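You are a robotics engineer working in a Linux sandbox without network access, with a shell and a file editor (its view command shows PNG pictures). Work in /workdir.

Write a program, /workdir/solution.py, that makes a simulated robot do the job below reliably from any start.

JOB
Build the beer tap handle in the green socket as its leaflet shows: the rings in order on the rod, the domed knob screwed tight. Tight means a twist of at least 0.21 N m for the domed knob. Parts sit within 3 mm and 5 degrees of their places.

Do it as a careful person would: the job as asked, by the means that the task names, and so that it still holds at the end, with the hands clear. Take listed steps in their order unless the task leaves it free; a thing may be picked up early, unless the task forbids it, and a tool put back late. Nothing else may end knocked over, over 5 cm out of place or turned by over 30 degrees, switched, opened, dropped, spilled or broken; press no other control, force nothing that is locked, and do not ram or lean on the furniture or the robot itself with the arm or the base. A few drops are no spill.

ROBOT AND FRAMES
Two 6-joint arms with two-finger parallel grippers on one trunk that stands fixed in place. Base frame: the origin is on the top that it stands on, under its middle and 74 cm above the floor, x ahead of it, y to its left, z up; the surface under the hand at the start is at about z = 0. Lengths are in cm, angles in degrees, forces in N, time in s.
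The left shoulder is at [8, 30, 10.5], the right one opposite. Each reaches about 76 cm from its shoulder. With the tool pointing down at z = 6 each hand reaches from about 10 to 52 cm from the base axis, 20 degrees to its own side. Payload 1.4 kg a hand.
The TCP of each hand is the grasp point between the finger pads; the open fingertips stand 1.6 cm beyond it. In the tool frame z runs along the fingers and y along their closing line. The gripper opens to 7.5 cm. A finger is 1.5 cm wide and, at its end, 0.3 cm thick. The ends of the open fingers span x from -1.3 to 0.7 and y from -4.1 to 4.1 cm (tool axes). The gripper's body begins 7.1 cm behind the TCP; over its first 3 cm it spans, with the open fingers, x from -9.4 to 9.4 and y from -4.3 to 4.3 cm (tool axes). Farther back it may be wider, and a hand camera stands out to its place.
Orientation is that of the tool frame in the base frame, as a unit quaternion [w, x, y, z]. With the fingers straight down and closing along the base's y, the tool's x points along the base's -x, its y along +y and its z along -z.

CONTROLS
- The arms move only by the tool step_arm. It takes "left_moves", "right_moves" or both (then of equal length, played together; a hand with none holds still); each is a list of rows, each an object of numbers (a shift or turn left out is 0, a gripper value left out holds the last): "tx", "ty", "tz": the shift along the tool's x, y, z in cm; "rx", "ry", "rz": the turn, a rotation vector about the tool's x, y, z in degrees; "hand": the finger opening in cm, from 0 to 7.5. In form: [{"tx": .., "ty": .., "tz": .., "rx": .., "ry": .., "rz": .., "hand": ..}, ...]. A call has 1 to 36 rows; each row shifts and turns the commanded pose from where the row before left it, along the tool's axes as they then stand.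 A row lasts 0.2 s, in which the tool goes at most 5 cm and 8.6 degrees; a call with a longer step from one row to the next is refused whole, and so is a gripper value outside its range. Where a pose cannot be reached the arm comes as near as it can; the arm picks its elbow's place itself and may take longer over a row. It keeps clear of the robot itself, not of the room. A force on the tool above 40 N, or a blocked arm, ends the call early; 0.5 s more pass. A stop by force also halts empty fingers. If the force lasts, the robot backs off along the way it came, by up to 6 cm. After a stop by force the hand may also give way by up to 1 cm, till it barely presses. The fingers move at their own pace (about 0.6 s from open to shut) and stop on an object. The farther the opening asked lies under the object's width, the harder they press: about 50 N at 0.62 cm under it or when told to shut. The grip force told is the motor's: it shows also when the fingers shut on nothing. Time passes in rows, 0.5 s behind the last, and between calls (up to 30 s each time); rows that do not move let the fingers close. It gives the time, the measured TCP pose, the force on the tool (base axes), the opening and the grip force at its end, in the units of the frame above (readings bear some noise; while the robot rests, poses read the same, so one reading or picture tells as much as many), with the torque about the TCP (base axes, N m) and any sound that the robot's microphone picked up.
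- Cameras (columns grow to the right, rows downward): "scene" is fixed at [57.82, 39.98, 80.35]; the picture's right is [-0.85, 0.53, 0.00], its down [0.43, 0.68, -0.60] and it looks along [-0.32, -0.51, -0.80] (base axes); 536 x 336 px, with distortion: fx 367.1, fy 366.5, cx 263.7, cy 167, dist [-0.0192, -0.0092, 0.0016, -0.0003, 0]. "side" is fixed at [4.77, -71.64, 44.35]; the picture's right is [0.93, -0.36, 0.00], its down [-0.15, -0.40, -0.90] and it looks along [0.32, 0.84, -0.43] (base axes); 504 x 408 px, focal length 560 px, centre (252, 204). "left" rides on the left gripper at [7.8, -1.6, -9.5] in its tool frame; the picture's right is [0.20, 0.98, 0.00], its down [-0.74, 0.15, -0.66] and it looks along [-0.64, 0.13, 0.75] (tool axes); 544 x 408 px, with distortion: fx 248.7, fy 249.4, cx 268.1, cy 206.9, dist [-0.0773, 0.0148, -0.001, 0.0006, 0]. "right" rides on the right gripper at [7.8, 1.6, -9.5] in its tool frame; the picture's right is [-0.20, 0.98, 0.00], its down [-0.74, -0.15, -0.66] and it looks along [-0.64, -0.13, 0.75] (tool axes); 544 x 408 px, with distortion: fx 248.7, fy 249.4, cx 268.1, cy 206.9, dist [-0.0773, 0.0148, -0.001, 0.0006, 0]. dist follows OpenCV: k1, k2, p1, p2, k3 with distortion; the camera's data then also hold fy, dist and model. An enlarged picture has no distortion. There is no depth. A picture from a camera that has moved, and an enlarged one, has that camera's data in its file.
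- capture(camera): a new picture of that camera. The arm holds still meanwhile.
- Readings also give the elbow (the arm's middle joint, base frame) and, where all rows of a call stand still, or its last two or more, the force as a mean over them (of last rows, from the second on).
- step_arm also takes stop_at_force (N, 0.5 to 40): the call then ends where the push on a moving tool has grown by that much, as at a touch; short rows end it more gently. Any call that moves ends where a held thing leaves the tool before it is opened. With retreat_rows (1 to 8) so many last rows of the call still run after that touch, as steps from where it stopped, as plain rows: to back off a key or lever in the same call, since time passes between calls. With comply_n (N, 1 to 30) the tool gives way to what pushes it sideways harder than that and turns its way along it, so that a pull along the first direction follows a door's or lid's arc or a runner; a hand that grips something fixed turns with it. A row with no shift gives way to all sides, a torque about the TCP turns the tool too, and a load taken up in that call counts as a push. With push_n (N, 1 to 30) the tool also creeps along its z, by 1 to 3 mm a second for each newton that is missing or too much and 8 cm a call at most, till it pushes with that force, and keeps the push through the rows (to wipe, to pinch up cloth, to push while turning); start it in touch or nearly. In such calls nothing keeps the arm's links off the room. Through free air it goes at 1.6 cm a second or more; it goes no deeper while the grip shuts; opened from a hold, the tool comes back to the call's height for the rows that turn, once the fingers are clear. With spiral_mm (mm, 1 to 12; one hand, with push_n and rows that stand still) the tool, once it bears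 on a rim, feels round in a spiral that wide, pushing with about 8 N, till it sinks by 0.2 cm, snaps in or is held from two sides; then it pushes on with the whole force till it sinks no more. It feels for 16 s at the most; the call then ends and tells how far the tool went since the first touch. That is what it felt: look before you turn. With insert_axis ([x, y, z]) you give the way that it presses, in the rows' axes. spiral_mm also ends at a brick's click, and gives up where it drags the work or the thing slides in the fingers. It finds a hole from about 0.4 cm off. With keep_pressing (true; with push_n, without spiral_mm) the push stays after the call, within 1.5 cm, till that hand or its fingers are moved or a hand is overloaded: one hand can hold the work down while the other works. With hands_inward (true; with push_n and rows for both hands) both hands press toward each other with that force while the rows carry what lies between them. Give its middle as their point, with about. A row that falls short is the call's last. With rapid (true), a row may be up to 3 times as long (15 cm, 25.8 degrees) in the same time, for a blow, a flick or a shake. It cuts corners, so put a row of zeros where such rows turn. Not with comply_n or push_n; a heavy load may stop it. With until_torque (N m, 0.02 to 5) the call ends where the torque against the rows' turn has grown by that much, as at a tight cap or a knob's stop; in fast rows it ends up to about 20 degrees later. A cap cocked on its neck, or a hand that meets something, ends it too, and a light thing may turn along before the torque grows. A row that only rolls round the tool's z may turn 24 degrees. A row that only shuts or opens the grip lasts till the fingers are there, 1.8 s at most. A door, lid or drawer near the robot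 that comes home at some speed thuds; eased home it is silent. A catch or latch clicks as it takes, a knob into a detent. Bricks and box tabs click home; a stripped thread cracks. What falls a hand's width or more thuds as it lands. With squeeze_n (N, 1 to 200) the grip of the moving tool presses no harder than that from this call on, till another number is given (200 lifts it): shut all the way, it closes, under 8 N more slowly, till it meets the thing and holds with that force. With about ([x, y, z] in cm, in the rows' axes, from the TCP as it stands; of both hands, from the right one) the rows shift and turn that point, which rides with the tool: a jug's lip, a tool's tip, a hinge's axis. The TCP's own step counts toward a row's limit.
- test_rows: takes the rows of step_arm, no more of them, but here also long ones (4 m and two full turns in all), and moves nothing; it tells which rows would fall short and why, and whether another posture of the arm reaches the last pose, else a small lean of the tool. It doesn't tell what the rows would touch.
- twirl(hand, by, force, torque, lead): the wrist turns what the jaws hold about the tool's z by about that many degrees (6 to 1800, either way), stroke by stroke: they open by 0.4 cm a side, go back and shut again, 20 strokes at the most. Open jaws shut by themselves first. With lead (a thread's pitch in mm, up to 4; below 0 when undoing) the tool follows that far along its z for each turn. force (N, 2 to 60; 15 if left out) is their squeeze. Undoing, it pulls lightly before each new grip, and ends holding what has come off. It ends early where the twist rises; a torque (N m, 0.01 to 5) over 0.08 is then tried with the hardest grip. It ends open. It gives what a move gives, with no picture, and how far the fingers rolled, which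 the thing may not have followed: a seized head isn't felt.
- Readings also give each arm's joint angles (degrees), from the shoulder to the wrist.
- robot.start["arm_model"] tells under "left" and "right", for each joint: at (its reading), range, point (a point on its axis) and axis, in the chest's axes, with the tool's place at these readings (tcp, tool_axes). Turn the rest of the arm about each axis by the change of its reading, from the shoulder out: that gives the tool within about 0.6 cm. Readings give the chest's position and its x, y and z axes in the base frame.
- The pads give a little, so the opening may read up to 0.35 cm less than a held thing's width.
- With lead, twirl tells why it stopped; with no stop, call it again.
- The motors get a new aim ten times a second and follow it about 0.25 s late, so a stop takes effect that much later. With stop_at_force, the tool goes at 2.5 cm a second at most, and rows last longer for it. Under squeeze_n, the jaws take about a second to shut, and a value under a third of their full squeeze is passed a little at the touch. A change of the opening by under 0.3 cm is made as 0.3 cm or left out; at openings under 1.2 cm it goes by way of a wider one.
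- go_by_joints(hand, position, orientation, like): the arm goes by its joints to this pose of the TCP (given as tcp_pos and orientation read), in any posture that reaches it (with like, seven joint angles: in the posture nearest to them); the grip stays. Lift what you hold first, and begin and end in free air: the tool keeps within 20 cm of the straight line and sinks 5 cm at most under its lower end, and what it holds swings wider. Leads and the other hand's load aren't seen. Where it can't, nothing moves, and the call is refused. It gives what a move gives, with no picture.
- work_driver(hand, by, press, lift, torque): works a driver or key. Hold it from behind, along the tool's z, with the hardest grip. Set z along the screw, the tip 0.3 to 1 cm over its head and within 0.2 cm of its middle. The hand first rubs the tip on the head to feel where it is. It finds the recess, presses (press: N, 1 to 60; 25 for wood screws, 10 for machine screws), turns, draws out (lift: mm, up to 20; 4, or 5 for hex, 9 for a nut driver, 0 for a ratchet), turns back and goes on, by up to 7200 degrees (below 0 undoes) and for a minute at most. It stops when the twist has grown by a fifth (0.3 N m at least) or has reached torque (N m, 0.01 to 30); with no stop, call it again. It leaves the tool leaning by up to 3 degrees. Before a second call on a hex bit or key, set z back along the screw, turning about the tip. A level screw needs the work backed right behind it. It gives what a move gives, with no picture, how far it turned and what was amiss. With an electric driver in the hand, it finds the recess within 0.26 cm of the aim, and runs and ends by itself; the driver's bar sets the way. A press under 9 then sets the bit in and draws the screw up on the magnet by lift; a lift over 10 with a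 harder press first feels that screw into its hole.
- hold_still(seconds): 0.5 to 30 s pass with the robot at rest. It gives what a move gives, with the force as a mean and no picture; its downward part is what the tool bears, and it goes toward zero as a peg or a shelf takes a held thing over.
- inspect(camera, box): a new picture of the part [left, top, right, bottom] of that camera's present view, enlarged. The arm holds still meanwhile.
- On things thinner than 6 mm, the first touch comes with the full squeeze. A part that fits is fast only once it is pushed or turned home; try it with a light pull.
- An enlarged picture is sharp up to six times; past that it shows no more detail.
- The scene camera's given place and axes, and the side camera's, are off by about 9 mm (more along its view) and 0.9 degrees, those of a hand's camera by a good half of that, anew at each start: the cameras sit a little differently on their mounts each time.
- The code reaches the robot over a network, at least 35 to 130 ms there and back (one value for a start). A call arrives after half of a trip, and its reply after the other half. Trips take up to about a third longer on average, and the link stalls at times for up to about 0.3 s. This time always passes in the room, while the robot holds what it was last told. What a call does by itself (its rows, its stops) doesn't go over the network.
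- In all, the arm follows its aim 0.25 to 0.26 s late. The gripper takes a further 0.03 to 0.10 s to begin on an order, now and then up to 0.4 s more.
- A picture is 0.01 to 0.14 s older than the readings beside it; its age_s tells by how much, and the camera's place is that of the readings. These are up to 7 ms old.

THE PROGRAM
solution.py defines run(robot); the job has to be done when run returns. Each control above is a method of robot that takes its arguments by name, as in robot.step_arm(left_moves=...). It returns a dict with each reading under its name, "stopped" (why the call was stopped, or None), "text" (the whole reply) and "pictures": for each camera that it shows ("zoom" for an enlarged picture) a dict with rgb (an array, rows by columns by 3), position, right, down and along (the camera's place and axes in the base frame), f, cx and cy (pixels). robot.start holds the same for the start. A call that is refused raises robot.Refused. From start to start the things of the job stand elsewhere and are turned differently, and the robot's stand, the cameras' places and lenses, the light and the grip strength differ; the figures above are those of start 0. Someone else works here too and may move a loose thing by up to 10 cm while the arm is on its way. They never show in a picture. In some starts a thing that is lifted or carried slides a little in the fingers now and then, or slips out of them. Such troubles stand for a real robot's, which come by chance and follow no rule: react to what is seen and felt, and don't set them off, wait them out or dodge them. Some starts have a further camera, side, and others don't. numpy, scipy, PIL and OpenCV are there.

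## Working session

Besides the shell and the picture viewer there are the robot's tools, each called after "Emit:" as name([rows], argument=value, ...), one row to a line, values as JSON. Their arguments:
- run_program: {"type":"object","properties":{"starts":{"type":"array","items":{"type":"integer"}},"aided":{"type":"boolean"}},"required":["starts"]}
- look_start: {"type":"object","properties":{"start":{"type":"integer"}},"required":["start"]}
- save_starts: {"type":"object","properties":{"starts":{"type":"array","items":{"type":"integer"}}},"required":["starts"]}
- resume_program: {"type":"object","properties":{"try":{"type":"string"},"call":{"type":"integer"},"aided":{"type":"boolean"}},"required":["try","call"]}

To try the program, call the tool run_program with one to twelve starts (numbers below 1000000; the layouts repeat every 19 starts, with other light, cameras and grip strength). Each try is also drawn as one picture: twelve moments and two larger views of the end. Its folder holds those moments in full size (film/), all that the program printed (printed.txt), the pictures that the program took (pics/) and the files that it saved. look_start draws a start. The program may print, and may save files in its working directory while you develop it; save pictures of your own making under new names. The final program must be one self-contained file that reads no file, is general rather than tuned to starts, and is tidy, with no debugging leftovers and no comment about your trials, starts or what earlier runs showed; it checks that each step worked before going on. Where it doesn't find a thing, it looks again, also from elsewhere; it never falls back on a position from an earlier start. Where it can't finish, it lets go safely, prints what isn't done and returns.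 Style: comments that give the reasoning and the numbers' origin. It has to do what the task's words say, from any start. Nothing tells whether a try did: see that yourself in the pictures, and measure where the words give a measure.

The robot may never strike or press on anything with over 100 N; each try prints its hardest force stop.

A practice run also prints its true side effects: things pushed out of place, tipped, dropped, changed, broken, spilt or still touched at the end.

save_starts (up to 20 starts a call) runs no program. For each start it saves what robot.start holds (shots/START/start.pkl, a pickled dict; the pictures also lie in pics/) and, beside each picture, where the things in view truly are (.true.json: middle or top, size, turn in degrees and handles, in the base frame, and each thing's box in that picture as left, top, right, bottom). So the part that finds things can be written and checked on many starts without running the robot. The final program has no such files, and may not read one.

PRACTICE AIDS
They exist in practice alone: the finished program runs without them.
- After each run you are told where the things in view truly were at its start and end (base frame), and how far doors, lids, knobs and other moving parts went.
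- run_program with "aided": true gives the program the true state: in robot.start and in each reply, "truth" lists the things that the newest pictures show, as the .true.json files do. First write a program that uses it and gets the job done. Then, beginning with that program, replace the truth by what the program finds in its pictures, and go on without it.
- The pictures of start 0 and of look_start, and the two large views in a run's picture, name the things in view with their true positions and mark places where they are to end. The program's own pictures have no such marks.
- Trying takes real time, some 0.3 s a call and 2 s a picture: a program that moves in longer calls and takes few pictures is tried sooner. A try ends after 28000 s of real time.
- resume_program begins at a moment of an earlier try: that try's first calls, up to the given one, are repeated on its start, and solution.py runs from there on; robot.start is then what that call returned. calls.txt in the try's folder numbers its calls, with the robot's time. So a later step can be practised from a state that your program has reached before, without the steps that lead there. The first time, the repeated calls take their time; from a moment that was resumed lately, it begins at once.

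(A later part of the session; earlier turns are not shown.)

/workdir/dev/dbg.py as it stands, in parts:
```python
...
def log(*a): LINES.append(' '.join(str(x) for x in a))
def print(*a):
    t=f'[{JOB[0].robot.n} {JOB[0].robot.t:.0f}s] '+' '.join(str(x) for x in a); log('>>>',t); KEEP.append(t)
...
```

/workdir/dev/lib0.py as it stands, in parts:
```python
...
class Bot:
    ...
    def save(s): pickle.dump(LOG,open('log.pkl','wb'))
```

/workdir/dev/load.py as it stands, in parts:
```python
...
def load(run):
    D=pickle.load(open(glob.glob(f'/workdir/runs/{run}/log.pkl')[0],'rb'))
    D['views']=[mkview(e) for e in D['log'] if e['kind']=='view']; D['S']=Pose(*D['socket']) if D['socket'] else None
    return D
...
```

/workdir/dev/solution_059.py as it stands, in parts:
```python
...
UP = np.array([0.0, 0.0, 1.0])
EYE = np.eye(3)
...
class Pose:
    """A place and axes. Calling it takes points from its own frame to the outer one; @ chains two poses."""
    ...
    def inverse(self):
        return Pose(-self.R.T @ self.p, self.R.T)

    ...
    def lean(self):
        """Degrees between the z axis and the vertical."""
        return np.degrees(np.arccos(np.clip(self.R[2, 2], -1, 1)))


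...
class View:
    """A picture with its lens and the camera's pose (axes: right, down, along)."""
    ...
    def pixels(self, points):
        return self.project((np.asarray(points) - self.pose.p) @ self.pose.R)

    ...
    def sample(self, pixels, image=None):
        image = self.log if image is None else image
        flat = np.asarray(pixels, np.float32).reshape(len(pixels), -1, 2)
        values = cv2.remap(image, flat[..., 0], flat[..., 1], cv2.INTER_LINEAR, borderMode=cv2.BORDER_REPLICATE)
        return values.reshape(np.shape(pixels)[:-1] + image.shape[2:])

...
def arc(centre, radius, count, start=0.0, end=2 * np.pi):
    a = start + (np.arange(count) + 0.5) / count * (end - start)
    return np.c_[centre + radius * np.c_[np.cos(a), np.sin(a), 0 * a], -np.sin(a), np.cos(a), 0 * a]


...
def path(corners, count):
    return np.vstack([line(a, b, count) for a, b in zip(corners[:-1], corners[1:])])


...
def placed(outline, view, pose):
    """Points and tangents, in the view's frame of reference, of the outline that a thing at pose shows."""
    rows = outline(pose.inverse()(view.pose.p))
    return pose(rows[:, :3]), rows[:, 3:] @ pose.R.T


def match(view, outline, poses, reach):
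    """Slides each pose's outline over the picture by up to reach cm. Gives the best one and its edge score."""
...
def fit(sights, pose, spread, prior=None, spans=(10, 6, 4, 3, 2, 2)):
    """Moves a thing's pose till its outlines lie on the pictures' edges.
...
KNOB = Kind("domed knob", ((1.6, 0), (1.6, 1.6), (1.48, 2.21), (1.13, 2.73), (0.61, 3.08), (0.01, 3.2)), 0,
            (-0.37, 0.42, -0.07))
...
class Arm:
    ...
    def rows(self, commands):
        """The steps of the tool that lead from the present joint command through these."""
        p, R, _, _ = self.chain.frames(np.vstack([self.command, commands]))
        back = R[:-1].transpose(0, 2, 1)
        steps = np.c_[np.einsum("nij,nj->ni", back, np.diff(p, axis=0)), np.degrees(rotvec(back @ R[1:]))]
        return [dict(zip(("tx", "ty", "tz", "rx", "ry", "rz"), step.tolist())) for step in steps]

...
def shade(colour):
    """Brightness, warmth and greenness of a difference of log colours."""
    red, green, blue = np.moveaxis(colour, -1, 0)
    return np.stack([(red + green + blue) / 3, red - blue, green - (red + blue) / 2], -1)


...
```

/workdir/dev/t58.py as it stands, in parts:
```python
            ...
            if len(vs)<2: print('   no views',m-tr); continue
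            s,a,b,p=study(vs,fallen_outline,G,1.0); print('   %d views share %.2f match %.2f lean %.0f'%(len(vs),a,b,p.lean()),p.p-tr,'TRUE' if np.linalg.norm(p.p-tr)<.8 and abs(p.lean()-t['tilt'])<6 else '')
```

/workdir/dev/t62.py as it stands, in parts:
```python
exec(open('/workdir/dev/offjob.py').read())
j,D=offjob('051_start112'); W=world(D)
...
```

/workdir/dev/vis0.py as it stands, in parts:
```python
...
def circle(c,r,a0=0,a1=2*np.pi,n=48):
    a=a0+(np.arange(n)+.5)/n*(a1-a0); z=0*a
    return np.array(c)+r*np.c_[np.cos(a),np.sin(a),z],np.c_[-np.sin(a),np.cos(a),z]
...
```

```bash
cd /workdir && cat > /tmp/k129.py <<'E'
import json,sys,numpy as np,cv2
from PIL import Image
sys.path.insert(0,'/workdir/dev')
import solution_059 as S
from solution_059 import *
np.set_printoptions(precision=2,suppress=True,linewidth=170)
true=np.array([48.4,10.1,0.])
tiles=[]
for n in (470,482,501,521,531,543,555,565,586,595,474,516,525,535,548,559,581,590):
    d=json.load(open(f'runs/059_start129/pics/{n}_zoom.json')); d['rgb']=np.array(Image.open(f'runs/059_start129/pics/{n}_zoom.png').convert('RGB'))
    v=View(d); kind=KNOB
    # free fit: try several ranges along the ray
    best=None
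    for k in (0.85,0.93,1,1.08,1.16):
        p=Pose(v.pose.p+(true-v.pose.p)*k,EYE)
        p,_=match(v,kind.outline,[p],3.0)
        p,sh=fit([(v,kind.outline)],p,[2,2,2,0.05,0.05,0.001],spans=(20,14,10,6,4,3,2,2))
        if best is None or sh>best[0]: best=(sh,p)
    sh,pose=best
    eye = pose.inverse()(v.pose.p); near=np.arctan2(eye[1],eye[0])
    top = arc(kind.height * UP * 0.8, 0.95, 24)
    table = arc(0 * UP, kind.radius + 1.2, 24, near - 2, near + 2)
    top, table = (np.median(v.sample(v.pixels(pose(rows[:, :3]))), 0) for rows in (top, table))
    dv=(shade(top - table) - kind.colour) / [0.3, 0.3, 0.07]
    ray=true+1.6*UP-v.pose.p
    print(n,'cam',v.pose.p,'dip %.0f'%np.degrees(np.arcsin(-ray[2]/np.linalg.norm(ray))),'share %.2f'%sh,'off',pose.p-true,'lean %.1f'%pose.lean(),'col',dv,'odd %.1f'%np.sum(dv**2))
    im=d['rgb'].copy()
    for u in v.pixels(placed(kind.outline,v,pose)[0]): cv2.circle(im,tuple(int(x) for x in u),2,(0,255,0),-1)
    cv2.putText(im,str(n),(5,25),0,1,(255,255,0),2)
    tiles.append(cv2.resize(im,(320,240)))
Image.fromarray(np.vstack([np.hstack(tiles[i:i+6]) for i in (0,6,12)])).save('/tmp/k129.png')
E
python3 /tmp/k129.py
```

```text
470 cam [47.76 -2.37  9.04] dip 31 share 0.83 off [-0.09 -1.46 -1.21] lean 1.4 col [-0.13 -0.2   0.07] odd 0.1
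482 cam [47.35 -2.93  8.05] dip 26 share 0.36 off [-1.38 -1.94  0.84] lean 1.3 col [ 1.35 -1.55  0.73] odd 4.8
501 cam [47.46 -2.57  8.44] dip 28 share 0.89 off [-0.09 -1.51 -1.22] lean 1.0 col [-0.44 -0.36 -0.  ] odd 0.3
521 cam [47.42 -2.6   8.67] dip 29 share 0.94 off [ 0.24 -1.23 -0.59] lean 0.6 col [-1.08 -0.42  0.16] odd 1.4
531 cam [47.42 -2.6   8.49] dip 28 share 0.88 off [ 0.02 -1.4  -0.89] lean 0.2 col [-0.67 -0.41  0.09] odd 0.6
543 cam [47.38 -2.67  7.2 ] dip 24 share 0.38 off [-1.04  1.44 -0.73] lean 0.4 col [ 1.25 -1.41  1.01] odd 4.6
555 cam [47.52 -2.24  8.76] dip 30 share 0.39 off [-0.96 -1.07  1.59] lean 0.4 col [ 1.43 -1.4   1.1 ] odd 5.2
565 cam [47.36 -2.52  7.91] dip 26 share 0.38 off [-0.87 -1.87  0.88] lean 0.4 col [ 2.33 -1.74  0.78] odd 9.1
586 cam [47.64 -2.57  8.39] dip 28 share 0.54 off [-2.31 -0.86  1.95] lean 3.5 col [ 2.69 -1.2   0.82] odd 9.3
595 cam [47.02 -2.38  9.12] dip 31 share 0.94 off [ 0.19 -0.77 -0.35] lean 0.3 col [-0.26 -0.34 -0.11] odd 0.2
474 cam [ 33.58 -15.23  20.9 ] dip 33 share 0.86 off [-0.28 -0.75 -0.54] lean 0.7 col [ 0.05 -0.13 -0.08] odd 0.0
516 cam [ 22.97 -12.72  22.11] dip 31 share 0.95 off [-0.21 -1.1  -0.81] lean 1.4 col [-0.01 -0.02 -0.05] odd 0.0
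525 cam [ 35.52 -15.69  20.83] dip 34 share 0.86 off [-0.41 -0.92 -0.69] lean 1.1 col [-0.03 -0.11 -0.04] odd 0.0
535 cam [16.03  2.62 21.31] dip 31 share 0.84 off [-0.38 -0.17 -0.8 ] lean 2.6 col [ 0.41  0.14 -0.11] odd 0.2
548 cam [17.17 -3.55 21.5 ] dip 30 share 0.88 off [-0.31 -1.02 -0.95] lean 2.2 col [ 0.07 -0.01  0.09] odd 0.0
559 cam [21.56 -7.45 21.99] dip 32 share 0.95 off [-0.15 -0.97 -0.23] lean 1.6 col [0.54 0.11 0.32] odd 0.4
581 cam [ 24.87 -10.46  20.11] dip 31 share 0.89 off [-0.2  -1.05 -0.77] lean 1.2 col [-0.03 -0.1   0.1 ] odd 0.0
590 cam [ 33.95 -18.3   20.11] dip 30 share 0.94 off [-0.21 -1.05 -0.55] lean 0.2 col [ 0.05 -0.09  0.11] odd 0.0
```

View /tmp/k129.png

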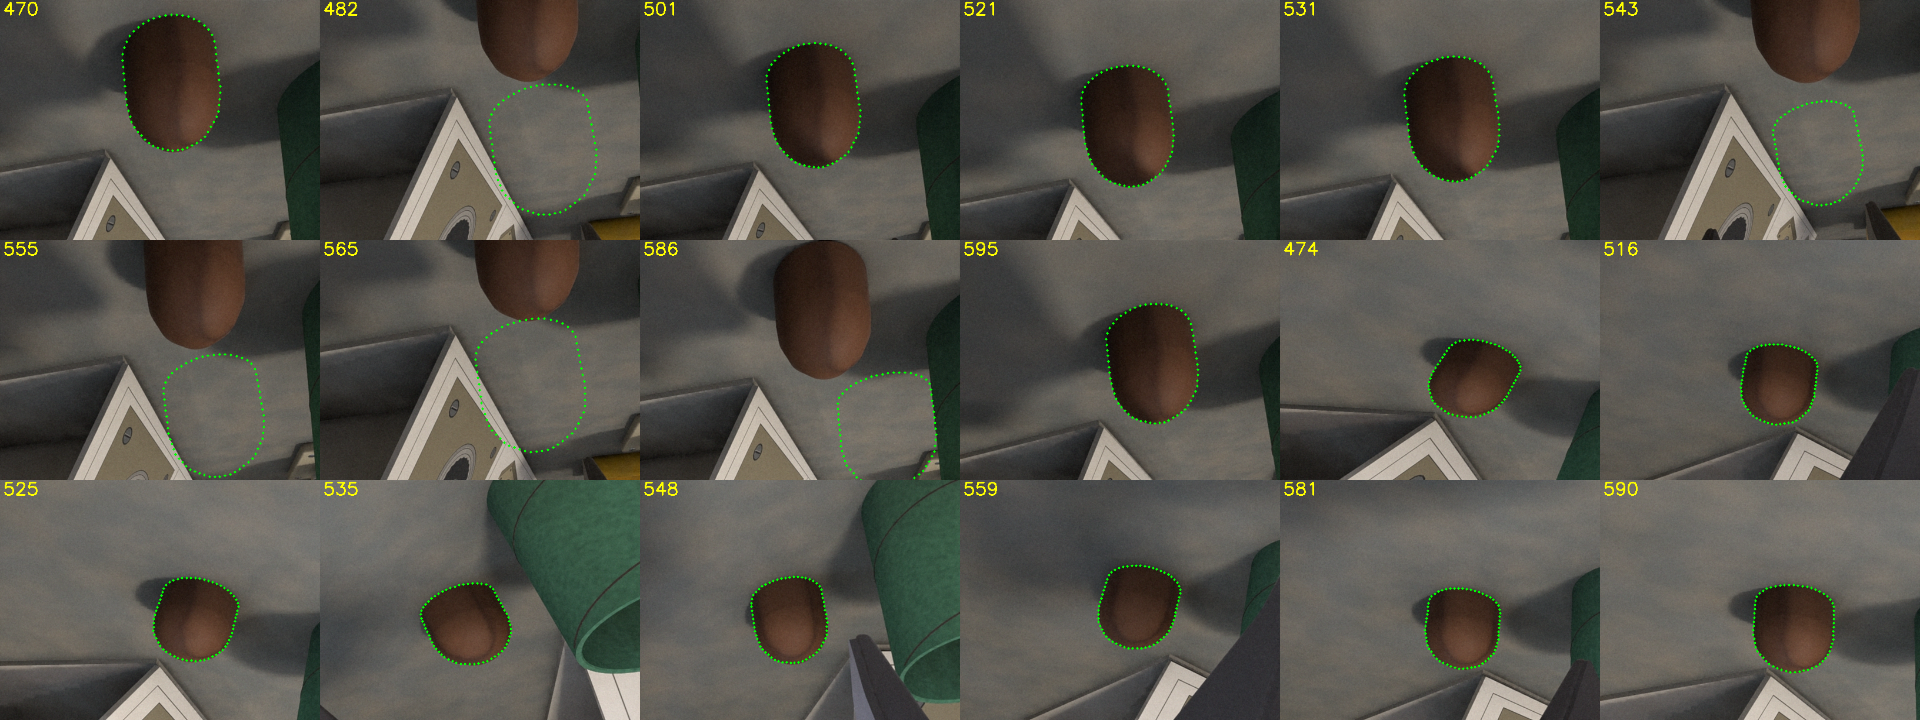

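```bash
cd /workdir && for n in 470 482 501 521 531 543 555 565 586 595; do echo -n "$n "; cat runs/059_start129/pics/${n}_zoom.json; echo; done; sed -n 470,535p runs/059_start129/calls.txt | tr '\n' ';'; echo; grep -n "def travel" -A62 src/d_arm.py; grep -n "def reach" -A22 src/*.py
```

```text
470 {"position": [47.76, -2.37, 9.04], "right": [-0.9821, 0.1557, 0.106], "down": [0.1244, 0.1138, 0.9857], "along": [0.1414, 0.9812, -0.1311], "f": 600.5, "cx": 283.3, "cy": 530.1, "age_s": 0.094}
482 {"position": [47.35, -2.93, 8.05], "right": [-0.9762, 0.1607, 0.1463], "down": [0.1704, 0.1485, 0.9742], "along": [0.1348, 0.9758, -0.1724], "f": 630.0, "cx": 316.4, "cy": 487.7, "age_s": 0.072}
501 {"position": [47.46, -2.57, 8.44], "right": [-0.9791, 0.157, 0.1297], "down": [0.1509, 0.131, 0.9798], "along": [0.1368, 0.9789, -0.1519], "f": 583.1, "cx": 306.0, "cy": 505.4, "age_s": 0.08}
521 {"position": [47.42, -2.6, 8.67], "right": [-0.9798, 0.1576, 0.1231], "down": [0.143, 0.122, 0.9821], "along": [0.1397, 0.98, -0.1421], "f": 588.3, "cx": 305.0, "cy": 520.3, "age_s": 0.098}
531 {"position": [47.42, -2.6, 8.49], "right": [-0.9794, 0.1609, 0.1225], "down": [0.1429, 0.1222, 0.9821], "along": [0.143, 0.9794, -0.1427], "f": 591.7, "cx": 302.5, "cy": 523.3, "age_s": 0.069}
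543 {"position": [47.38, -2.67, 7.2], "right": [-0.9747, 0.1605, 0.1557], "down": [0.1802, 0.1514, 0.9719], "along": [0.1325, 0.9754, -0.1765], "f": 664.0, "cx": 316.9, "cy": 457.0, "age_s": 0.098}
555 {"position": [47.52, -2.24, 8.76], "right": [-0.98, 0.1585, 0.1201], "down": [0.141, 0.1276, 0.9818], "along": [0.1403, 0.979, -0.1474], "f": 595.4, "cx": 306.7, "cy": 526.6, "age_s": 0.072}
565 {"position": [47.36, -2.52, 7.91], "right": [-0.9774, 0.1586, 0.1396], "down": [0.1629, 0.1447, 0.976], "along": [0.1346, 0.9767, -0.1673], "f": 626.9, "cx": 320.1, "cy": 477.1, "age_s": 0.084}
586 {"position": [47.64, -2.57, 8.39], "right": [-0.9802, 0.1554, 0.1226], "down": [0.143, 0.1278, 0.9814], "along": [0.1368, 0.9796, -0.1475], "f": 594.8, "cx": 289.6, "cy": 514.5, "age_s": 0.097}
595 {"position": [47.02, -2.38, 9.12], "right": [-0.9611, 0.2509, 0.1157], "down": [0.1472, 0.1107, 0.9828], "along": [0.2338, 0.9616, -0.1433], "f": 591.7, "cx": 306.5, "cy": 523.3, "age_s": 0.094}
470 462.0 s step_arm;471 462.0 s capture;472 462.1 s inspect;473 462.2 s inspect;474 464.4 s step_arm;475 464.5 s test_rows;476 468.6 s step_arm;477 468.7 s inspect;478 469.1 s test_rows;479 471.7 s step_arm;480 471.8 s capture;481 471.9 s inspect;482 472.0 s inspect;483 473.9 s step_arm;484 474.0 s test_rows;485 476.6 s step_arm;486 476.6 s inspect;487 477.0 s test_rows;488 484.0 s step_arm;489 484.1 s capture;490 484.2 s inspect;491 484.3 s inspect;492 484.4 s inspect;493 484.5 s inspect;494 484.6 s inspect;495 486.4 s step_arm;496 486.6 s test_rows;497 493.4 s step_arm;498 493.5 s inspect;499 493.9 s test_rows;500 498.5 s step_arm;501 498.6 s capture;502 498.7 s inspect;503 498.8 s inspect;504 498.9 s inspect;505 499.0 s inspect;506 500.9 s step_arm;507 501.0 s test_rows;508 505.4 s step_arm;509 505.4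 s inspect;510 505.9 s test_rows;511 510.6 s step_arm;512 510.7 s capture;513 510.8 s inspect;514 510.9 s inspect;515 511.0 s inspect;516 513.0 s step_arm;517 513.1 s test_rows;518 517.9 s step_arm;519 517.9 s inspect;520 518.7 s step_arm;521 520.1 s step_arm;522 520.9 s step_arm;523 521.7 s step_arm;524 522.9 s step_arm;525 523.0 s test_rows;526 526.4 s step_arm;527 526.4 s inspect;528 526.5 s test_rows;529 531.2 s step_arm;530 531.3 s inspect;531 531.7 s test_rows;532 536.3 s step_arm;533 536.3 s capture;534 536.4 s inspect;535 536.5 s inspect;
351:    def travel(self, goal, room, skip=(), onward=()):
352-        """Goes to the posture round the things in the room, if the postures onward can follow. Tells whether it did."""
353-        for way in itertools.islice(self.ways(goal, room, skip), 3):
354-            postures = self.steps(way)
355-            if self.may_pass(np.vstack([postures[::-(len(postures) // 32 + 1)][::-1], *onward])):     # 36 rows at most
356-                self.follow(postures)
357-                return True
358-        return False
src/f_find.py:25:    def reach(self, arm, pose, skip=(), onward=()):
src/f_find.py-26-        """Goes to the pose if there is a free way and the poses onward are in reach, and tells whether it did."""
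src/f_find.py-27-        q, slack = arm.solve(*stacked([pose, *onward]))
src/f_find.py-28-        return slack.min() >= 0 and arm.travel(q[0], self.room, skip, q[1:])
src/f_find.py-29-
src/f_find.py-30-    def go(self, arm, pose, skip=()):
src/f_find.py-31-        if not self.reach(arm, pose, skip):
src/f_find.py-32-            raise Trouble(f"the {arm.name} arm finds no free way")
src/f_find.py-33-
src/f_find.py-34-    def park(self, arm):
src/f_find.py-35-        """Draws the hand back and outward, above all that stands on the table."""
src/f_find.py-36-        rest = Pose(arm.chain.points[0] * [1, 1, 0] + [19, 7 * arm.side, 22], aim(15 * arm.side, 25))
src/f_find.py-37-        if np.linalg.norm(arm.tool().p - rest.p) > 5:
src/f_find.py-38-            self.go(arm, rest)
src/f_find.py-39-
src/f_find.py-40-    def use(self, arm):
src/f_find.py-41-        """Only one arm is ever out over the work."""
src/f_find.py-42-        self.park(self.left if arm is self.right else self.right)
src/f_find.py-43-
src/f_find.py-44-    def viewpoints(self, arm, points, heights, count=600):
src/f_find.py-45-        """Free postures, with the TCP at these heights, from which the points are in sight; the nearer ones only."""
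src/f_find.py-46-        target, mount = points.mean(0), arm.true_mount()
src/f_find.py-47-        R = aim(arm.bearing(target) + self.random.uniform(-75, 75, count), self.random.uniform(6, 32, count))
```

```bash
cd /workdir && grep -n "def follow" -B32 -A32 src/d_arm.py | sed -n 1,110p; cat > solution.py <<'E'
import numpy as np
def show(tag, r):
    print(tag, r.get('time'), r['right_tcp_pos'], r['right_orientation'], r['right_wrist_force'], r['right_joint angles'], r.get('stopped'))
def run(robot):
    show('start', robot.start); print(robot.start['text'][:600])
    for i in range(8):
        r = robot.capture(camera='right'); show('cap', r); print(r['pictures']['right']['position'], r['pictures']['right']['along'])
    for i in range(3):
        show('hold', robot.hold_still(seconds=0.5))
        r = robot.capture(camera='right'); print(r['pictures']['right']['position'], r['pictures']['right']['along'])
    robot.capture(camera='scene')
E
```

```text
203-    def read(self, reply):
204-        w, x, y, z = reply[self.name + "_orientation"]
205-        joints = np.radians(reply[self.name + "_joint angles"])[self.chain.used]
206-        axes = Rotation.from_quat([x, y, z, w]).as_matrix()
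207-        self.q = self.chain.solve(reply[self.name + "_tcp_pos"], axes, joints)[0][0]
208-        self.width = reply[self.name + "_gripper_width"]
209-        self.force = np.array(reply[self.name + "_wrist_force"])
210-        self.torque = np.array(reply[self.name + "_torque"])
211-
212-    def rows(self, commands):
213-        """The steps of the tool that lead from the present joint command through these."""
214-        p, R, _, _ = self.chain.frames(np.vstack([self.command, commands]))
215-        back = R[:-1].transpose(0, 2, 1)
216-        steps = np.c_[np.einsum("nij,nj->ni", back, np.diff(p, axis=0)), np.degrees(rotvec(back @ R[1:]))]
217-        return [dict(zip(("tx", "ty", "tz", "rx", "ry", "rz"), step.tolist())) for step in steps]
218-
219-    def send(self, commands):
220-        """Plays joint commands. Raises Trouble if the robot cuts the move short."""
221-        for batch in np.split(commands, range(36, len(commands), 36)):         # a call takes 36 rows
222-            self.call(self.rows(batch))
223-            self.command = batch[-1]
224-
225-    def call(self, rows, **options):
226-        reply = self.ask("step_arm", **{self.name + "_moves": rows}, **options)
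227-        self.read(reply)
228-        if reply["stopped"] or "out of reach" in reply["text"]:
229-            self.command, self.bias = self.q.copy(), np.zeros(6)       # the robot starts anew from where it stands
230-            raise Trouble(f"the {self.name} arm stopped short: {reply['stopped'] or 'out of reach'}")
231-
232-    def grip(self, width, squeeze=200):
233-        self.call([{"hand": float(width)}, {}, {}], squeeze_n=squeeze)
234-
235:    def follow(self, postures, free=True):
236-        """Goes through the postures, each joint's command leading by what its friction takes."""
237-        lead, before, commands = self.command - self.q - self.bias, self.q, []
238-        for q in postures:
239-            wanted = lead + self.STICKING * (q - before)
240-            lead, before = np.clip(wanted, -self.DEAD_BAND, self.DEAD_BAND), q
241-            commands.append(q + self.bias + lead)
242-        self.send(np.array(commands))
243-        if free:                         # a joint that slid and still missed shows an offset, such as a load's sag
244-            slid = np.abs(lead) > 0.99 * self.DEAD_BAND
245-            self.bias = np.clip(self.bias + 0.7 * slid * (postures[-1] - self.q), -0.03, 0.03)
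246-
247-    def glide(self, pose, pace=1.5, free=True):
248-        """A straight move, at most pace cm and three times as many degrees a row."""
249-        now = self.tool()
250-        turn = rotvec(pose.R @ now.R.T)
251-        count = int(max(np.linalg.norm(pose.p - now.p), np.degrees(np.linalg.norm(turn)) / 3) / pace) + 1
252-        part = np.arange(1, count + 1)[:, None] / count
253-        postures, slack = self.solve(now.p + part * (pose.p - now.p), rot(part * turn) @ now.R, self.q)
254-        if slack.min() < 0:
255-            raise Trouble(f"the {self.name} arm cannot reach along the line")
256-        self.follow(postures, free)
257-
258-    def rise(self, height, pace=0.7):
259-        """Straight up by this much, or as far as the wrist allows."""
260-        now, heights = self.tool(), np.linspace(0, height, int(height / pace) + 2)[1:]
261-        postures, slack = self.solve(now.p + np.outer(heights, UP), now.R, self.q)
262-        if slack[0] >= 0:
263-            self.follow(postures[np.minimum.accumulate(slack) >= 0])
264-
265-    def withdraw(self):
266-        """Straight up over the rod's height, wherever that may stand: it can be between the fingers."""
267-        place = self.tool().p
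```

Emit:
resume_program(try="059_start129", call=497)

```text
start 129: the program crashed; ended at 494 s after 1 calls; force stops 0; side effects: none; picture: runs/061_start129/film.png
truly, at the start (base frame, cm): core rod middle [43.2, -32.0, 8.6], turned -72.0 degrees; brown foot ring middle [32.1, -4.8, 1.1], turned 115.0 degrees; pale ring middle [48.1, -25.3, 0.8], turned -103.0 degrees; red cone ring middle [40.2, 0.8, 1.2], turned 52.0 degrees; black ring middle [44.4, -9.0, 0.8], turned 143.0 degrees; label barrel middle [22.3, -26.1, 1.5], turned 43.0 degrees; oak shoulder ring middle [27.7, -38.0, 0.8], turned -174.0 degrees; domed knob middle [48.4, 10.1, 1.6], turned -78.0 degrees; black thumb nut middle [37.5, 36.0, 12.5], turned -90.0 degrees; clamp washer middle [37.5, 36.0, 10.7], turned 90.0 degrees; worn sleeve middle [37.5, 36.0, 6.2], turned 90.0 degrees; red sleeve middle [34.5, 23.0, 3.8], turned 90.0 degrees; wide green sleeve middle [41.5, 14.0, 3.8], turned 90.0 degrees; leaflet middle [61.9, 36.0, 13.3], turned -90.0 degrees; leaflet middle [62.1, -21.3, 13.3], turned -88.0 degrees; pale slat middle [21.9, -55.6, 2.3], turned 0.0 degrees
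truly, at the end (base frame, cm): core rod middle [37.5, -20.0, 9.2], turned -30.0 degrees; brown foot ring middle [37.5, -20.0, 5.1], turned 87.0 degrees; pale ring middle [37.5, -20.0, 7.0], turned -101.0 degrees; red cone ring middle [37.5, -20.0, 9.0], turned 25.0 degrees; black ring middle [37.5, -20.0, 10.9], turned 130.0 degrees; label barrel middle [37.5, -20.0, 13.2], turned 74.0 degrees; oak shoulder ring middle [37.5, -20.0, 15.5], turned -125.0 degrees; domed knob middle [48.4, 10.1, 1.6], turned -78.0 degrees; wide green sleeve middle [41.5, 14.0, 3.8], turned 90.0 degrees; black thumb nut middle [37.5, 36.0, 12.5], turned -90.0 degrees; clamp washer middle [37.5, 36.0, 10.7], turned 90.0 degrees; worn sleeve middle [37.5, 36.0, 6.2], turned 90.0 degrees; red sleeve middle [34.5, 23.0, 3.8], turned 90.0 degrees; leaflet middle [61.9, 36.0, 13.3], turned -90.0 degrees; leaflet middle [62.1, -21.3, 13.3], turned -88.0 degrees
start 493.4 [48.91, 9.29, 5.03] [0.231, -0.661, 0.67, 0.248] [-2.2, -1.9, -0.3] [36.5, 68.4, 0.0, 19.0, 67.3, 58.5, -45.5] None
time: 493.4
left_tcp_pos: [27.85, 38.76, 22.96]
left_orientation: [0.219, -0.114, 0.968, 0.036]
left_wrist_force: [-0.1, -0.5, -0.3]
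left_torque: [0.02, 0.01, 0.02]
left_gripper_width: 6.49
left_finger_force: 0.1
left_joint angles: [-22.3, -16.9, 0.0, 95.4, 76.0, 87.3, -8.2]
left_elbow: [0.71, 27.79, 35.79]
right_tcp_pos: [48.91, 9.29, 5.03]
right_orientation: [0.231, -0.661, 0.67, 0.248]
right_wrist_force: [-2.2, -1.9, -0.3]
right_torque: [-0.08, 0.04, 0.01]
right_gripper_width: 4.79
right_finger_force: 0.1
right_joint angles: [36.5, 68.4, 0.0, 19.0, 67.3, 58.5, -45.5]
right_elbow: [27.3, -14
Traceback (most recent call last):
  File "solution.py", line 7, in run
    r = robot.capture(camera='right'); show('cap', r); print(r['pictures']['right']['position'], r['pictures']['right']['along'])
                                       ~~~~^^^^^^^^^^
  File "solution.py", line 3, in show
    print(tag, r.get('time'), r['right_tcp_pos'], r['right_orientation'], r['right_wrist_force'], r['right_joint angles'], r.get('stopped'))
                              ~^^^^^^^^^^^^^^^^^
KeyError: 'right_tcp_pos'
```

```bash
cd /workdir && grep -n "HOVER *=\|GRASP_HEIGHT *=\|HOVER,.*=" src/*.py | head; cat > solution.py <<'E'
import numpy as np
def show(tag, r):
    print(tag, r.get('time'), r['right_tcp_pos'], r['right_orientation'], r['right_wrist_force'], r['right_joint angles'], r.get('stopped'))
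def cap(robot):
    r = robot.capture(camera='right'); p = r['pictures']['right']; print('cap', r.get('time'), p['position'], p['along'], p.get('age_s'))
def run(robot):
    show('start', robot.start)
    for i in range(8):
        cap(robot)
    for i in range(3):
        show('hold', robot.hold_still(seconds=0.5)); cap(robot)
    robot.capture(camera='scene')
E
```

```text
src/g_job.py:7:GRASP_HEIGHT = 1.9       # of the TCP over a part's foot: the fingertips, 1.6 cm beyond, stay just above that
src/g_job.py:9:HOVER = 4.0              # lifts fingertips and load over the tallest part
```

Emit:
resume_program(try="059_start129", call=497)

```text
start 129: the program ran to its end; ended at 498 s after 15 calls; force stops 0; side effects: none; picture: runs/062_start129/film.png
truly, at the start (base frame, cm): core rod middle [43.2, -32.0, 8.6], turned -72.0 degrees; brown foot ring middle [32.1, -4.8, 1.1], turned 115.0 degrees; pale ring middle [48.1, -25.3, 0.8], turned -103.0 degrees; red cone ring middle [40.2, 0.8, 1.2], turned 52.0 degrees; black ring middle [44.4, -9.0, 0.8], turned 143.0 degrees; label barrel middle [22.3, -26.1, 1.5], turned 43.0 degrees; oak shoulder ring middle [27.7, -38.0, 0.8], turned -174.0 degrees; domed knob middle [48.4, 10.1, 1.6], turned -78.0 degrees; black thumb nut middle [37.5, 36.0, 12.5], turned -90.0 degrees; clamp washer middle [37.5, 36.0, 10.7], turned 90.0 degrees; worn sleeve middle [37.5, 36.0, 6.2], turned 90.0 degrees; red sleeve middle [34.5, 23.0, 3.8], turned 90.0 degrees; wide green sleeve middle [41.5, 14.0, 3.8], turned 90.0 degrees; leaflet middle [61.9, 36.0, 13.3], turned -90.0 degrees; leaflet middle [62.1, -21.3, 13.3], turned -88.0 degrees; pale slat middle [21.9, -55.6, 2.3], turned 0.0 degrees
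truly, at the end (base frame, cm): core rod middle [37.5, -20.0, 9.2], turned -30.0 degrees; brown foot ring middle [37.5, -20.0, 5.1], turned 87.0 degrees; pale ring middle [37.5, -20.0, 7.0], turned -101.0 degrees; red cone ring middle [37.5, -20.0, 9.0], turned 25.0 degrees; black ring middle [37.5, -20.0, 10.9], turned 130.0 degrees; label barrel middle [37.5, -20.0, 13.2], turned 74.0 degrees; oak shoulder ring middle [37.5, -20.0, 15.5], turned -125.0 degrees; domed knob middle [48.4, 10.1, 1.6], turned -78.0 degrees; wide green sleeve middle [41.5, 14.0, 3.8], turned 90.0 degrees; black thumb nut middle [37.5, 36.0, 12.5], turned -90.0 degrees; clamp washer middle [37.5, 36.0, 10.7], turned 90.0 degrees; red sleeve middle [34.5, 23.0, 3.8], turned 90.0 degrees; worn sleeve middle [37.5, 36.0, 6.2], turned 90.0 degrees; leaflet middle [61.9, 36.0, 13.3], turned -90.0 degrees; leaflet middle [62.1, -21.3, 13.3], turned -88.0 degrees
start 493.4 [48.91, 9.29, 5.03] [0.231, -0.661, 0.67, 0.248] [-2.2, -1.9, -0.3] [36.5, 68.4, 0.0, 19.0, 67.3, 58.5, -45.5] None
cap None [47.36 -2.67  7.24] [ 0.1326  0.9755 -0.176 ] 0.088
cap None [47.44 -2.63  6.99] [ 0.1328  0.9754 -0.1763] 0.078
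cap None [47.48 -2.6   6.72] [ 0.1323  0.9751 -0.1782] 0.091
cap None [47.48 -2.63  6.44] [ 0.1315  0.9746 -0.1814] 0.095
cap None [47.47 -2.63  6.43] [ 0.1315  0.9745 -0.1816] 0.075
cap None [47.57 -2.55  6.41] [ 0.1323  0.975  -0.1788] 0.078
cap None [47.6  -2.53  6.43] [ 0.1326  0.9753 -0.1765] 0.082
cap None [47.65 -2.5   6.44] [ 0.1329  0.9755 -0.1752] 0.095
hold 495.1 [49.2, 9.45, 3.93] [0.23, -0.66, 0.67, 0.248] [2.6, 2.5, -0.9] [36.5, 70.0, 0.0, 18.4, 66.4, 58.5, -45.5] None
cap None [47.59 -2.53  6.26] [ 0.1325  0.9749 -0.1785] 0.093
hold 496.2 [49.18, 9.43, 3.88] [0.229, -0.66, 0.671, 0.248] [2.6, 2.9, -0.2] [36.5, 69.9, 0.0, 18.5, 66.4, 58.5, -45.5] None
cap None [47.59 -2.54  6.26] [ 0.1326  0.9749 -0.1785] 0.067
hold 497.4 [49.18, 9.43, 3.89] [0.229, -0.66, 0.671, 0.248] [3.6, 3.2, -0.1] [36.5, 69.9, 0.0, 18.6, 66.4, 58.5, -45.5] None
cap None [47.59 -2.54  6.27] [ 0.1327  0.9749 -0.1784] 0.098
```

```bash
cd /workdir && ls runs/062_start129/pics | tail -n 30 | tr '\n' ' '; python3 - <<'E'
from PIL import Image, ImageDraw
import glob,os
fs=sorted(glob.glob('runs/062_start129/pics/*.png'))[-12:]
W,H=480,360
im=Image.new('RGB',(4*W,3*H))
for i,f in enumerate(fs):
    a=Image.open(f).convert('RGB'); a.thumbnail((W,H)); ImageDraw.Draw(a).text((2,2),os.path.basename(f),fill=(255,255,0)); im.paste(a,((i%4)*W,(i//4)*H))
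im.save('/tmp/m062.png')
E
sed -n 1,60p src/d_arm.py
```

```text
545_right.json 545_right.png 546_right.json 546_right.png 547_right.json 547_right.png 548_right.json 548_right.png 549_right.json 549_right.png 550_right.json 550_right.png 551_right.json 551_right.png 552_right.json 552_right.png 554_right.json 554_right.png 556_right.json 556_right.png 558_right.json 558_right.png 559_scene.json 559_scene.png 
# ---------------------------------------------------------------- arms

class Chain:
    """One arm's joints as the robot describes them. All methods take many postures at once."""

    def __init__(self, start, name):
        model, chest, axes = start["arm_model"][name], np.array(start["chest position"]), np.array(start["chest axes"])
        self.used = [i for i, (low, high) in enumerate(model["range"]) if high > low]
        self.rest = np.radians(model["at"])[self.used]
        self.low, self.high = np.radians(model["range"])[self.used].T
        self.points = np.array(model["point"])[self.used] @ axes + chest
        self.axes = unit(np.array(model["axis"])[self.used] @ axes)
        self.tool = Pose(np.array(model["tcp"]) @ axes + chest,
                         Rotation.from_matrix((np.array(model["tool_axes"]) @ axes).T).as_matrix())

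    def frames(self, q):
        """The tool's place and axes, and each joint's axis and a point on it."""
        q = np.atleast_2d(q)
        turns = rot((self.axes * (q - self.rest)[:, :, None]).reshape(-1, 3)).reshape(len(q), 6, 3, 3)
        R, shift = np.tile(EYE, (len(q), 1, 1)), np.zeros((len(q), 3))
        axes, points = np.empty((2, len(q), 6, 3))
        for i in range(6):
            axes[:, i], points[:, i] = R @ self.axes[i], R @ self.points[i] + shift
            R = R @ turns[:, i]
            shift = points[:, i] - R @ self.points[i]
        return R @ self.tool.p + shift, R @ self.tool.R, axes, points

    def solve(self, p, R, seed=None, frames=None):
        """Joint angles for tool poses, and the degrees left to the nearest joint limit (negative: no reach)."""
        p = np.atleast_2d(p)
        R = np.broadcast_to(R, (len(p), 3, 3))
        if seed is None:                                   # the start posture, swung and rolled towards the pose
            wrist = p + R @ ((self.points[4] - self.tool.p) @ self.tool.R) - self.points[0]
            swing = np.arctan2(wrist[:, 1], wrist[:, 0])
            seed = np.tile(self.rest, (len(p), 1))
            seed[:, 0] = swing * self.axes[0, 2]
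            seed[:, 5] = wrap(np.radians(heading(R)) - swing, 2 * np.pi) * self.axes[5, 2]
        q = np.array(np.broadcast_to(seed, (len(p), 6)))
        for _ in range(30):                                # damped Newton steps; a radian counts like 20 cm
            at, turned, axes, points = (frames or self.frames)(q)
            miss = np.c_[p - at, 20 * rotvec(R @ turned.transpose(0, 2, 1))]
            if np.abs(miss).max() < 1e-3:
                break
            J = np.concatenate([np.cross(axes, at[:, None] - points), 20 * axes], 2)
            step = np.linalg.solve(J @ J.transpose(0, 2, 1) + 0.2 * np.eye(6), J @ miss[:, :, None])[:, :, 0]
            q += step * np.minimum(1, 0.4 / (np.abs(step).max(1, keepdims=True) + 1e-9))
        slack = np.degrees(np.minimum(q - self.low, self.high - q).min(1))
        return q, np.where(np.abs(miss).max(1) < 0.02, slack, -99)


LINK = 4.2               # half the thickness of the arm's links
HIGH = (21.5, 23)        # heights of the TCP: from where the fingertips clear the rod by 2.5 cm to the wrist's limit

# A finger's sections along the tool's z: (z, how far back in x, thickness). Measured in the hand cameras' pictures.
FINGER = [(1.6, -0.8, 0.3), (0.5, -1.7, 0.5), (-1.0, -2.8, 0.8), (-2.5, -4.4, 1.4), (-4.0, -6.6, 1.9),
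          (-5.5, -9.8, 2.4), (-6.6, -9.8, 2.4)]


def finger_points(side, width):
```

View /tmp/m062.png

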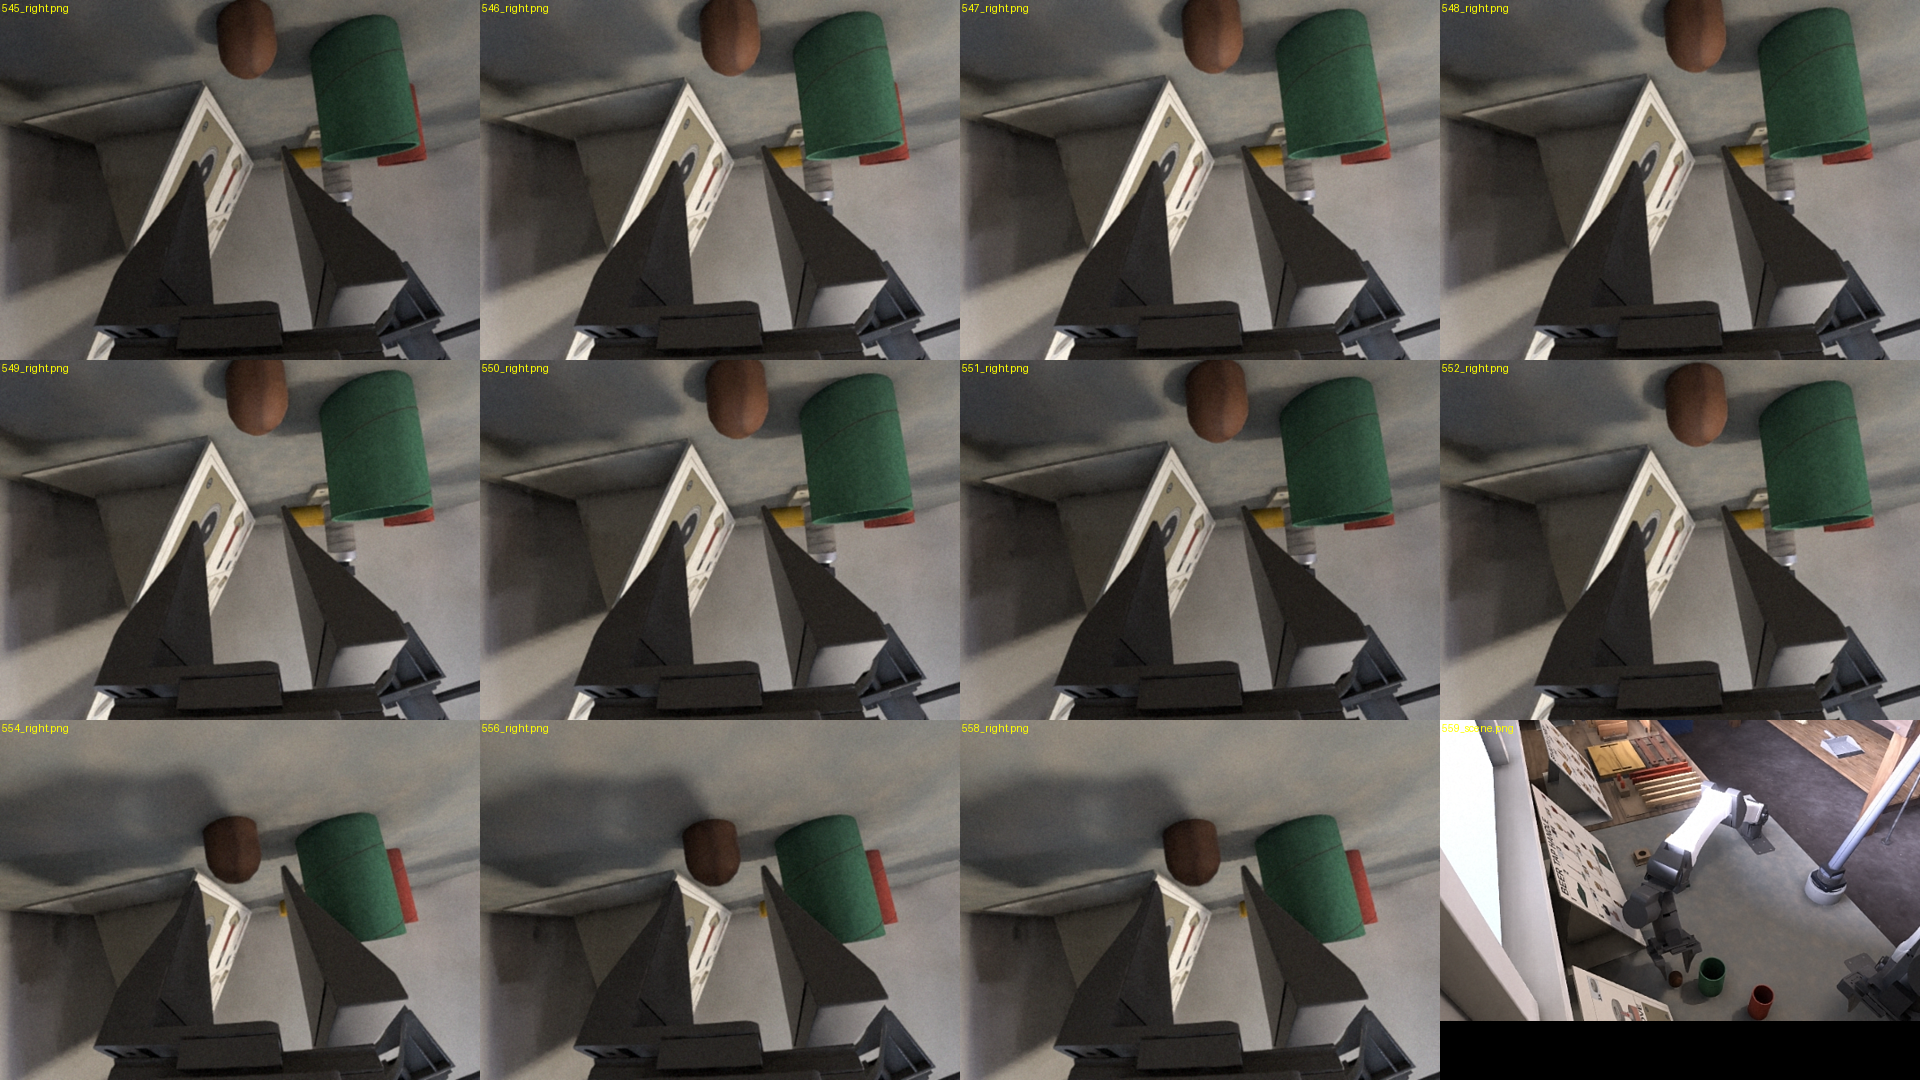

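```bash
cd /workdir && cat > solution.py <<'E'
import numpy as np, time
def show(tag, r):
    print(tag, r.get('time'), r['right_tcp_pos'], r['right_wrist_force'], r['right_torque'], r['right_joint angles'], r['right_elbow'], r.get('stopped'))
def cap(robot, c='right'):
    r = robot.capture(camera=c); p = r['pictures'][c]; print('cap', c, p['position'], p.get('age_s'))
def run(robot):
    show('start', robot.start); print(robot.start['text'][-300:])
    cap(robot); cap(robot,'scene')
    for i in range(4):
        time.sleep(0.5); cap(robot)
    cap(robot,'scene')
    show('row', robot.step_arm(right_moves=[{}])); cap(robot); cap(robot,'scene')
E
python3 - <<'E'
import pickle
d=pickle.load(open('/workdir/runs/060_start129/log.pkl','rb'))
print(d['start']['arm_model']['right']['range'])
E
```

```text
[[-148.0, 173.0], [-88.0, 118.0], [0.0, 0.0], [2.0, 175.0], [-88.0, 88.0], [2.0, 178.0], [-118.0, 118.0]]
```

Emit:
resume_program(try="059_start129", call=497)

```text
start 129: the program ran to its end; ended at 497 s after 10 calls; force stops 0; side effects: none; picture: runs/063_start129/film.png
truly, at the start (base frame, cm): core rod middle [43.2, -32.0, 8.6], turned -72.0 degrees; brown foot ring middle [32.1, -4.8, 1.1], turned 115.0 degrees; pale ring middle [48.1, -25.3, 0.8], turned -103.0 degrees; red cone ring middle [40.2, 0.8, 1.2], turned 52.0 degrees; black ring middle [44.4, -9.0, 0.8], turned 143.0 degrees; label barrel middle [22.3, -26.1, 1.5], turned 43.0 degrees; oak shoulder ring middle [27.7, -38.0, 0.8], turned -174.0 degrees; domed knob middle [48.4, 10.1, 1.6], turned -78.0 degrees; black thumb nut middle [37.5, 36.0, 12.5], turned -90.0 degrees; clamp washer middle [37.5, 36.0, 10.7], turned 90.0 degrees; worn sleeve middle [37.5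, 36.0, 6.2], turned 90.0 degrees; red sleeve middle [34.5, 23.0, 3.8], turned 90.0 degrees; wide green sleeve middle [41.5, 14.0, 3.8], turned 90.0 degrees; leaflet middle [61.9, 36.0, 13.3], turned -90.0 degrees; leaflet middle [62.1, -21.3, 13.3], turned -88.0 degrees; pale slat middle [21.9, -55.6, 2.3], turned 0.0 degrees
truly, at the end (base frame, cm): core rod middle [37.5, -20.0, 9.2], turned -30.0 degrees; brown foot ring middle [37.5, -20.0, 5.1], turned 87.0 degrees; pale ring middle [37.5, -20.0, 7.0], turned -101.0 degrees; red cone ring middle [37.5, -20.0, 9.0], turned 25.0 degrees; black ring middle [37.5, -20.0, 10.9], turned 130.0 degrees; label barrel middle [37.5, -20.0, 13.2], turned 74.0 degrees; oak shoulder ring middle [37.5, -20.0, 15.5], turned -125.0 degrees; domed knob middle [48.4, 10.1, 1.6], turned -78.0 degrees; wide green sleeve middle [41.5, 14.0, 3.8], turned 90.0 degrees; black thumb nut middle [37.5, 36.0, 12.5], turned -90.0 degrees; clamp washer middle [37.5, 36.0, 10.7], turned 90.0 degrees; red sleeve middle [34.5, 23.0, 3.8], turned 90.0 degrees; worn sleeve middle [37.5, 36.0, 6.2], turned 90.0 degrees; leaflet middle [61.9, 36.0, 13.3], turned -90.0 degrees; leaflet middle [62.1, -21.3, 13.3], turned -88.0 degrees
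start 493.4 [48.91, 9.29, 5.03] [-2.2, -1.9, -0.3] [-0.08, 0.04, 0.01] [36.5, 68.4, 0.0, 19.0, 67.3, 58.5, -45.5] [27.3, -14.19, 20.2] None
ipper_width: 4.79
right_finger_force: 0.1
right_joint angles: [36.5, 68.4, 0.0, 19.0, 67.3, 58.5, -45.5]
right_elbow: [27.3, -14.19, 20.2]
right joints allow a turn about the tool's z of: [0.0, -70.0]
chest position: [-0.0, 0.01, 10.51]
chest axes: [[1.0, 0.0, 0.0], [0.0, 1.0, 0.0], [0.0, 0.0, 1.0]]
cap right [47.36 -2.67  7.24] 0.088
cap scene [61.56 47.7  77.1 ] 0.068
cap right [47.65 -2.49  6.41] 0.092
cap right [47.67 -2.47  6.41] 0.096
cap right [47.59 -2.53  6.26] 0.1
cap right [47.59 -2.53  6.26] 0.09
cap scene [61.56 47.7  77.1 ] 0.083
row 496.7 [49.19, 9.43, 3.88] [1.6, 2.5, 0.6] [-0.07, 0.04, 0.02] [36.5, 69.9, 0.0, 18.5, 66.4, 58.5, -45.5] [27.49, -14.07, 19.6] None
cap right [47.59 -2.54  6.26] 0.068
cap scene [61.56 47.7  77.1 ] 0.094
```

```bash
cd /workdir && python3 - <<'E'
from PIL import Image, ImageDraw
import glob,os
fs=sorted(glob.glob('runs/063_start129/pics/*.png'))[-9:]
W,H=536,360
im=Image.new('RGB',(3*W,3*H))
for i,f in enumerate(fs):
    a=Image.open(f).convert('RGB'); a.thumbnail((W,H)); ImageDraw.Draw(a).text((2,2),os.path.basename(f),fill=(255,255,0)); im.paste(a,((i%3)*W,(i//3)*H))
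im.save('/tmp/m063.png')
E
```

```text
(no output)
```

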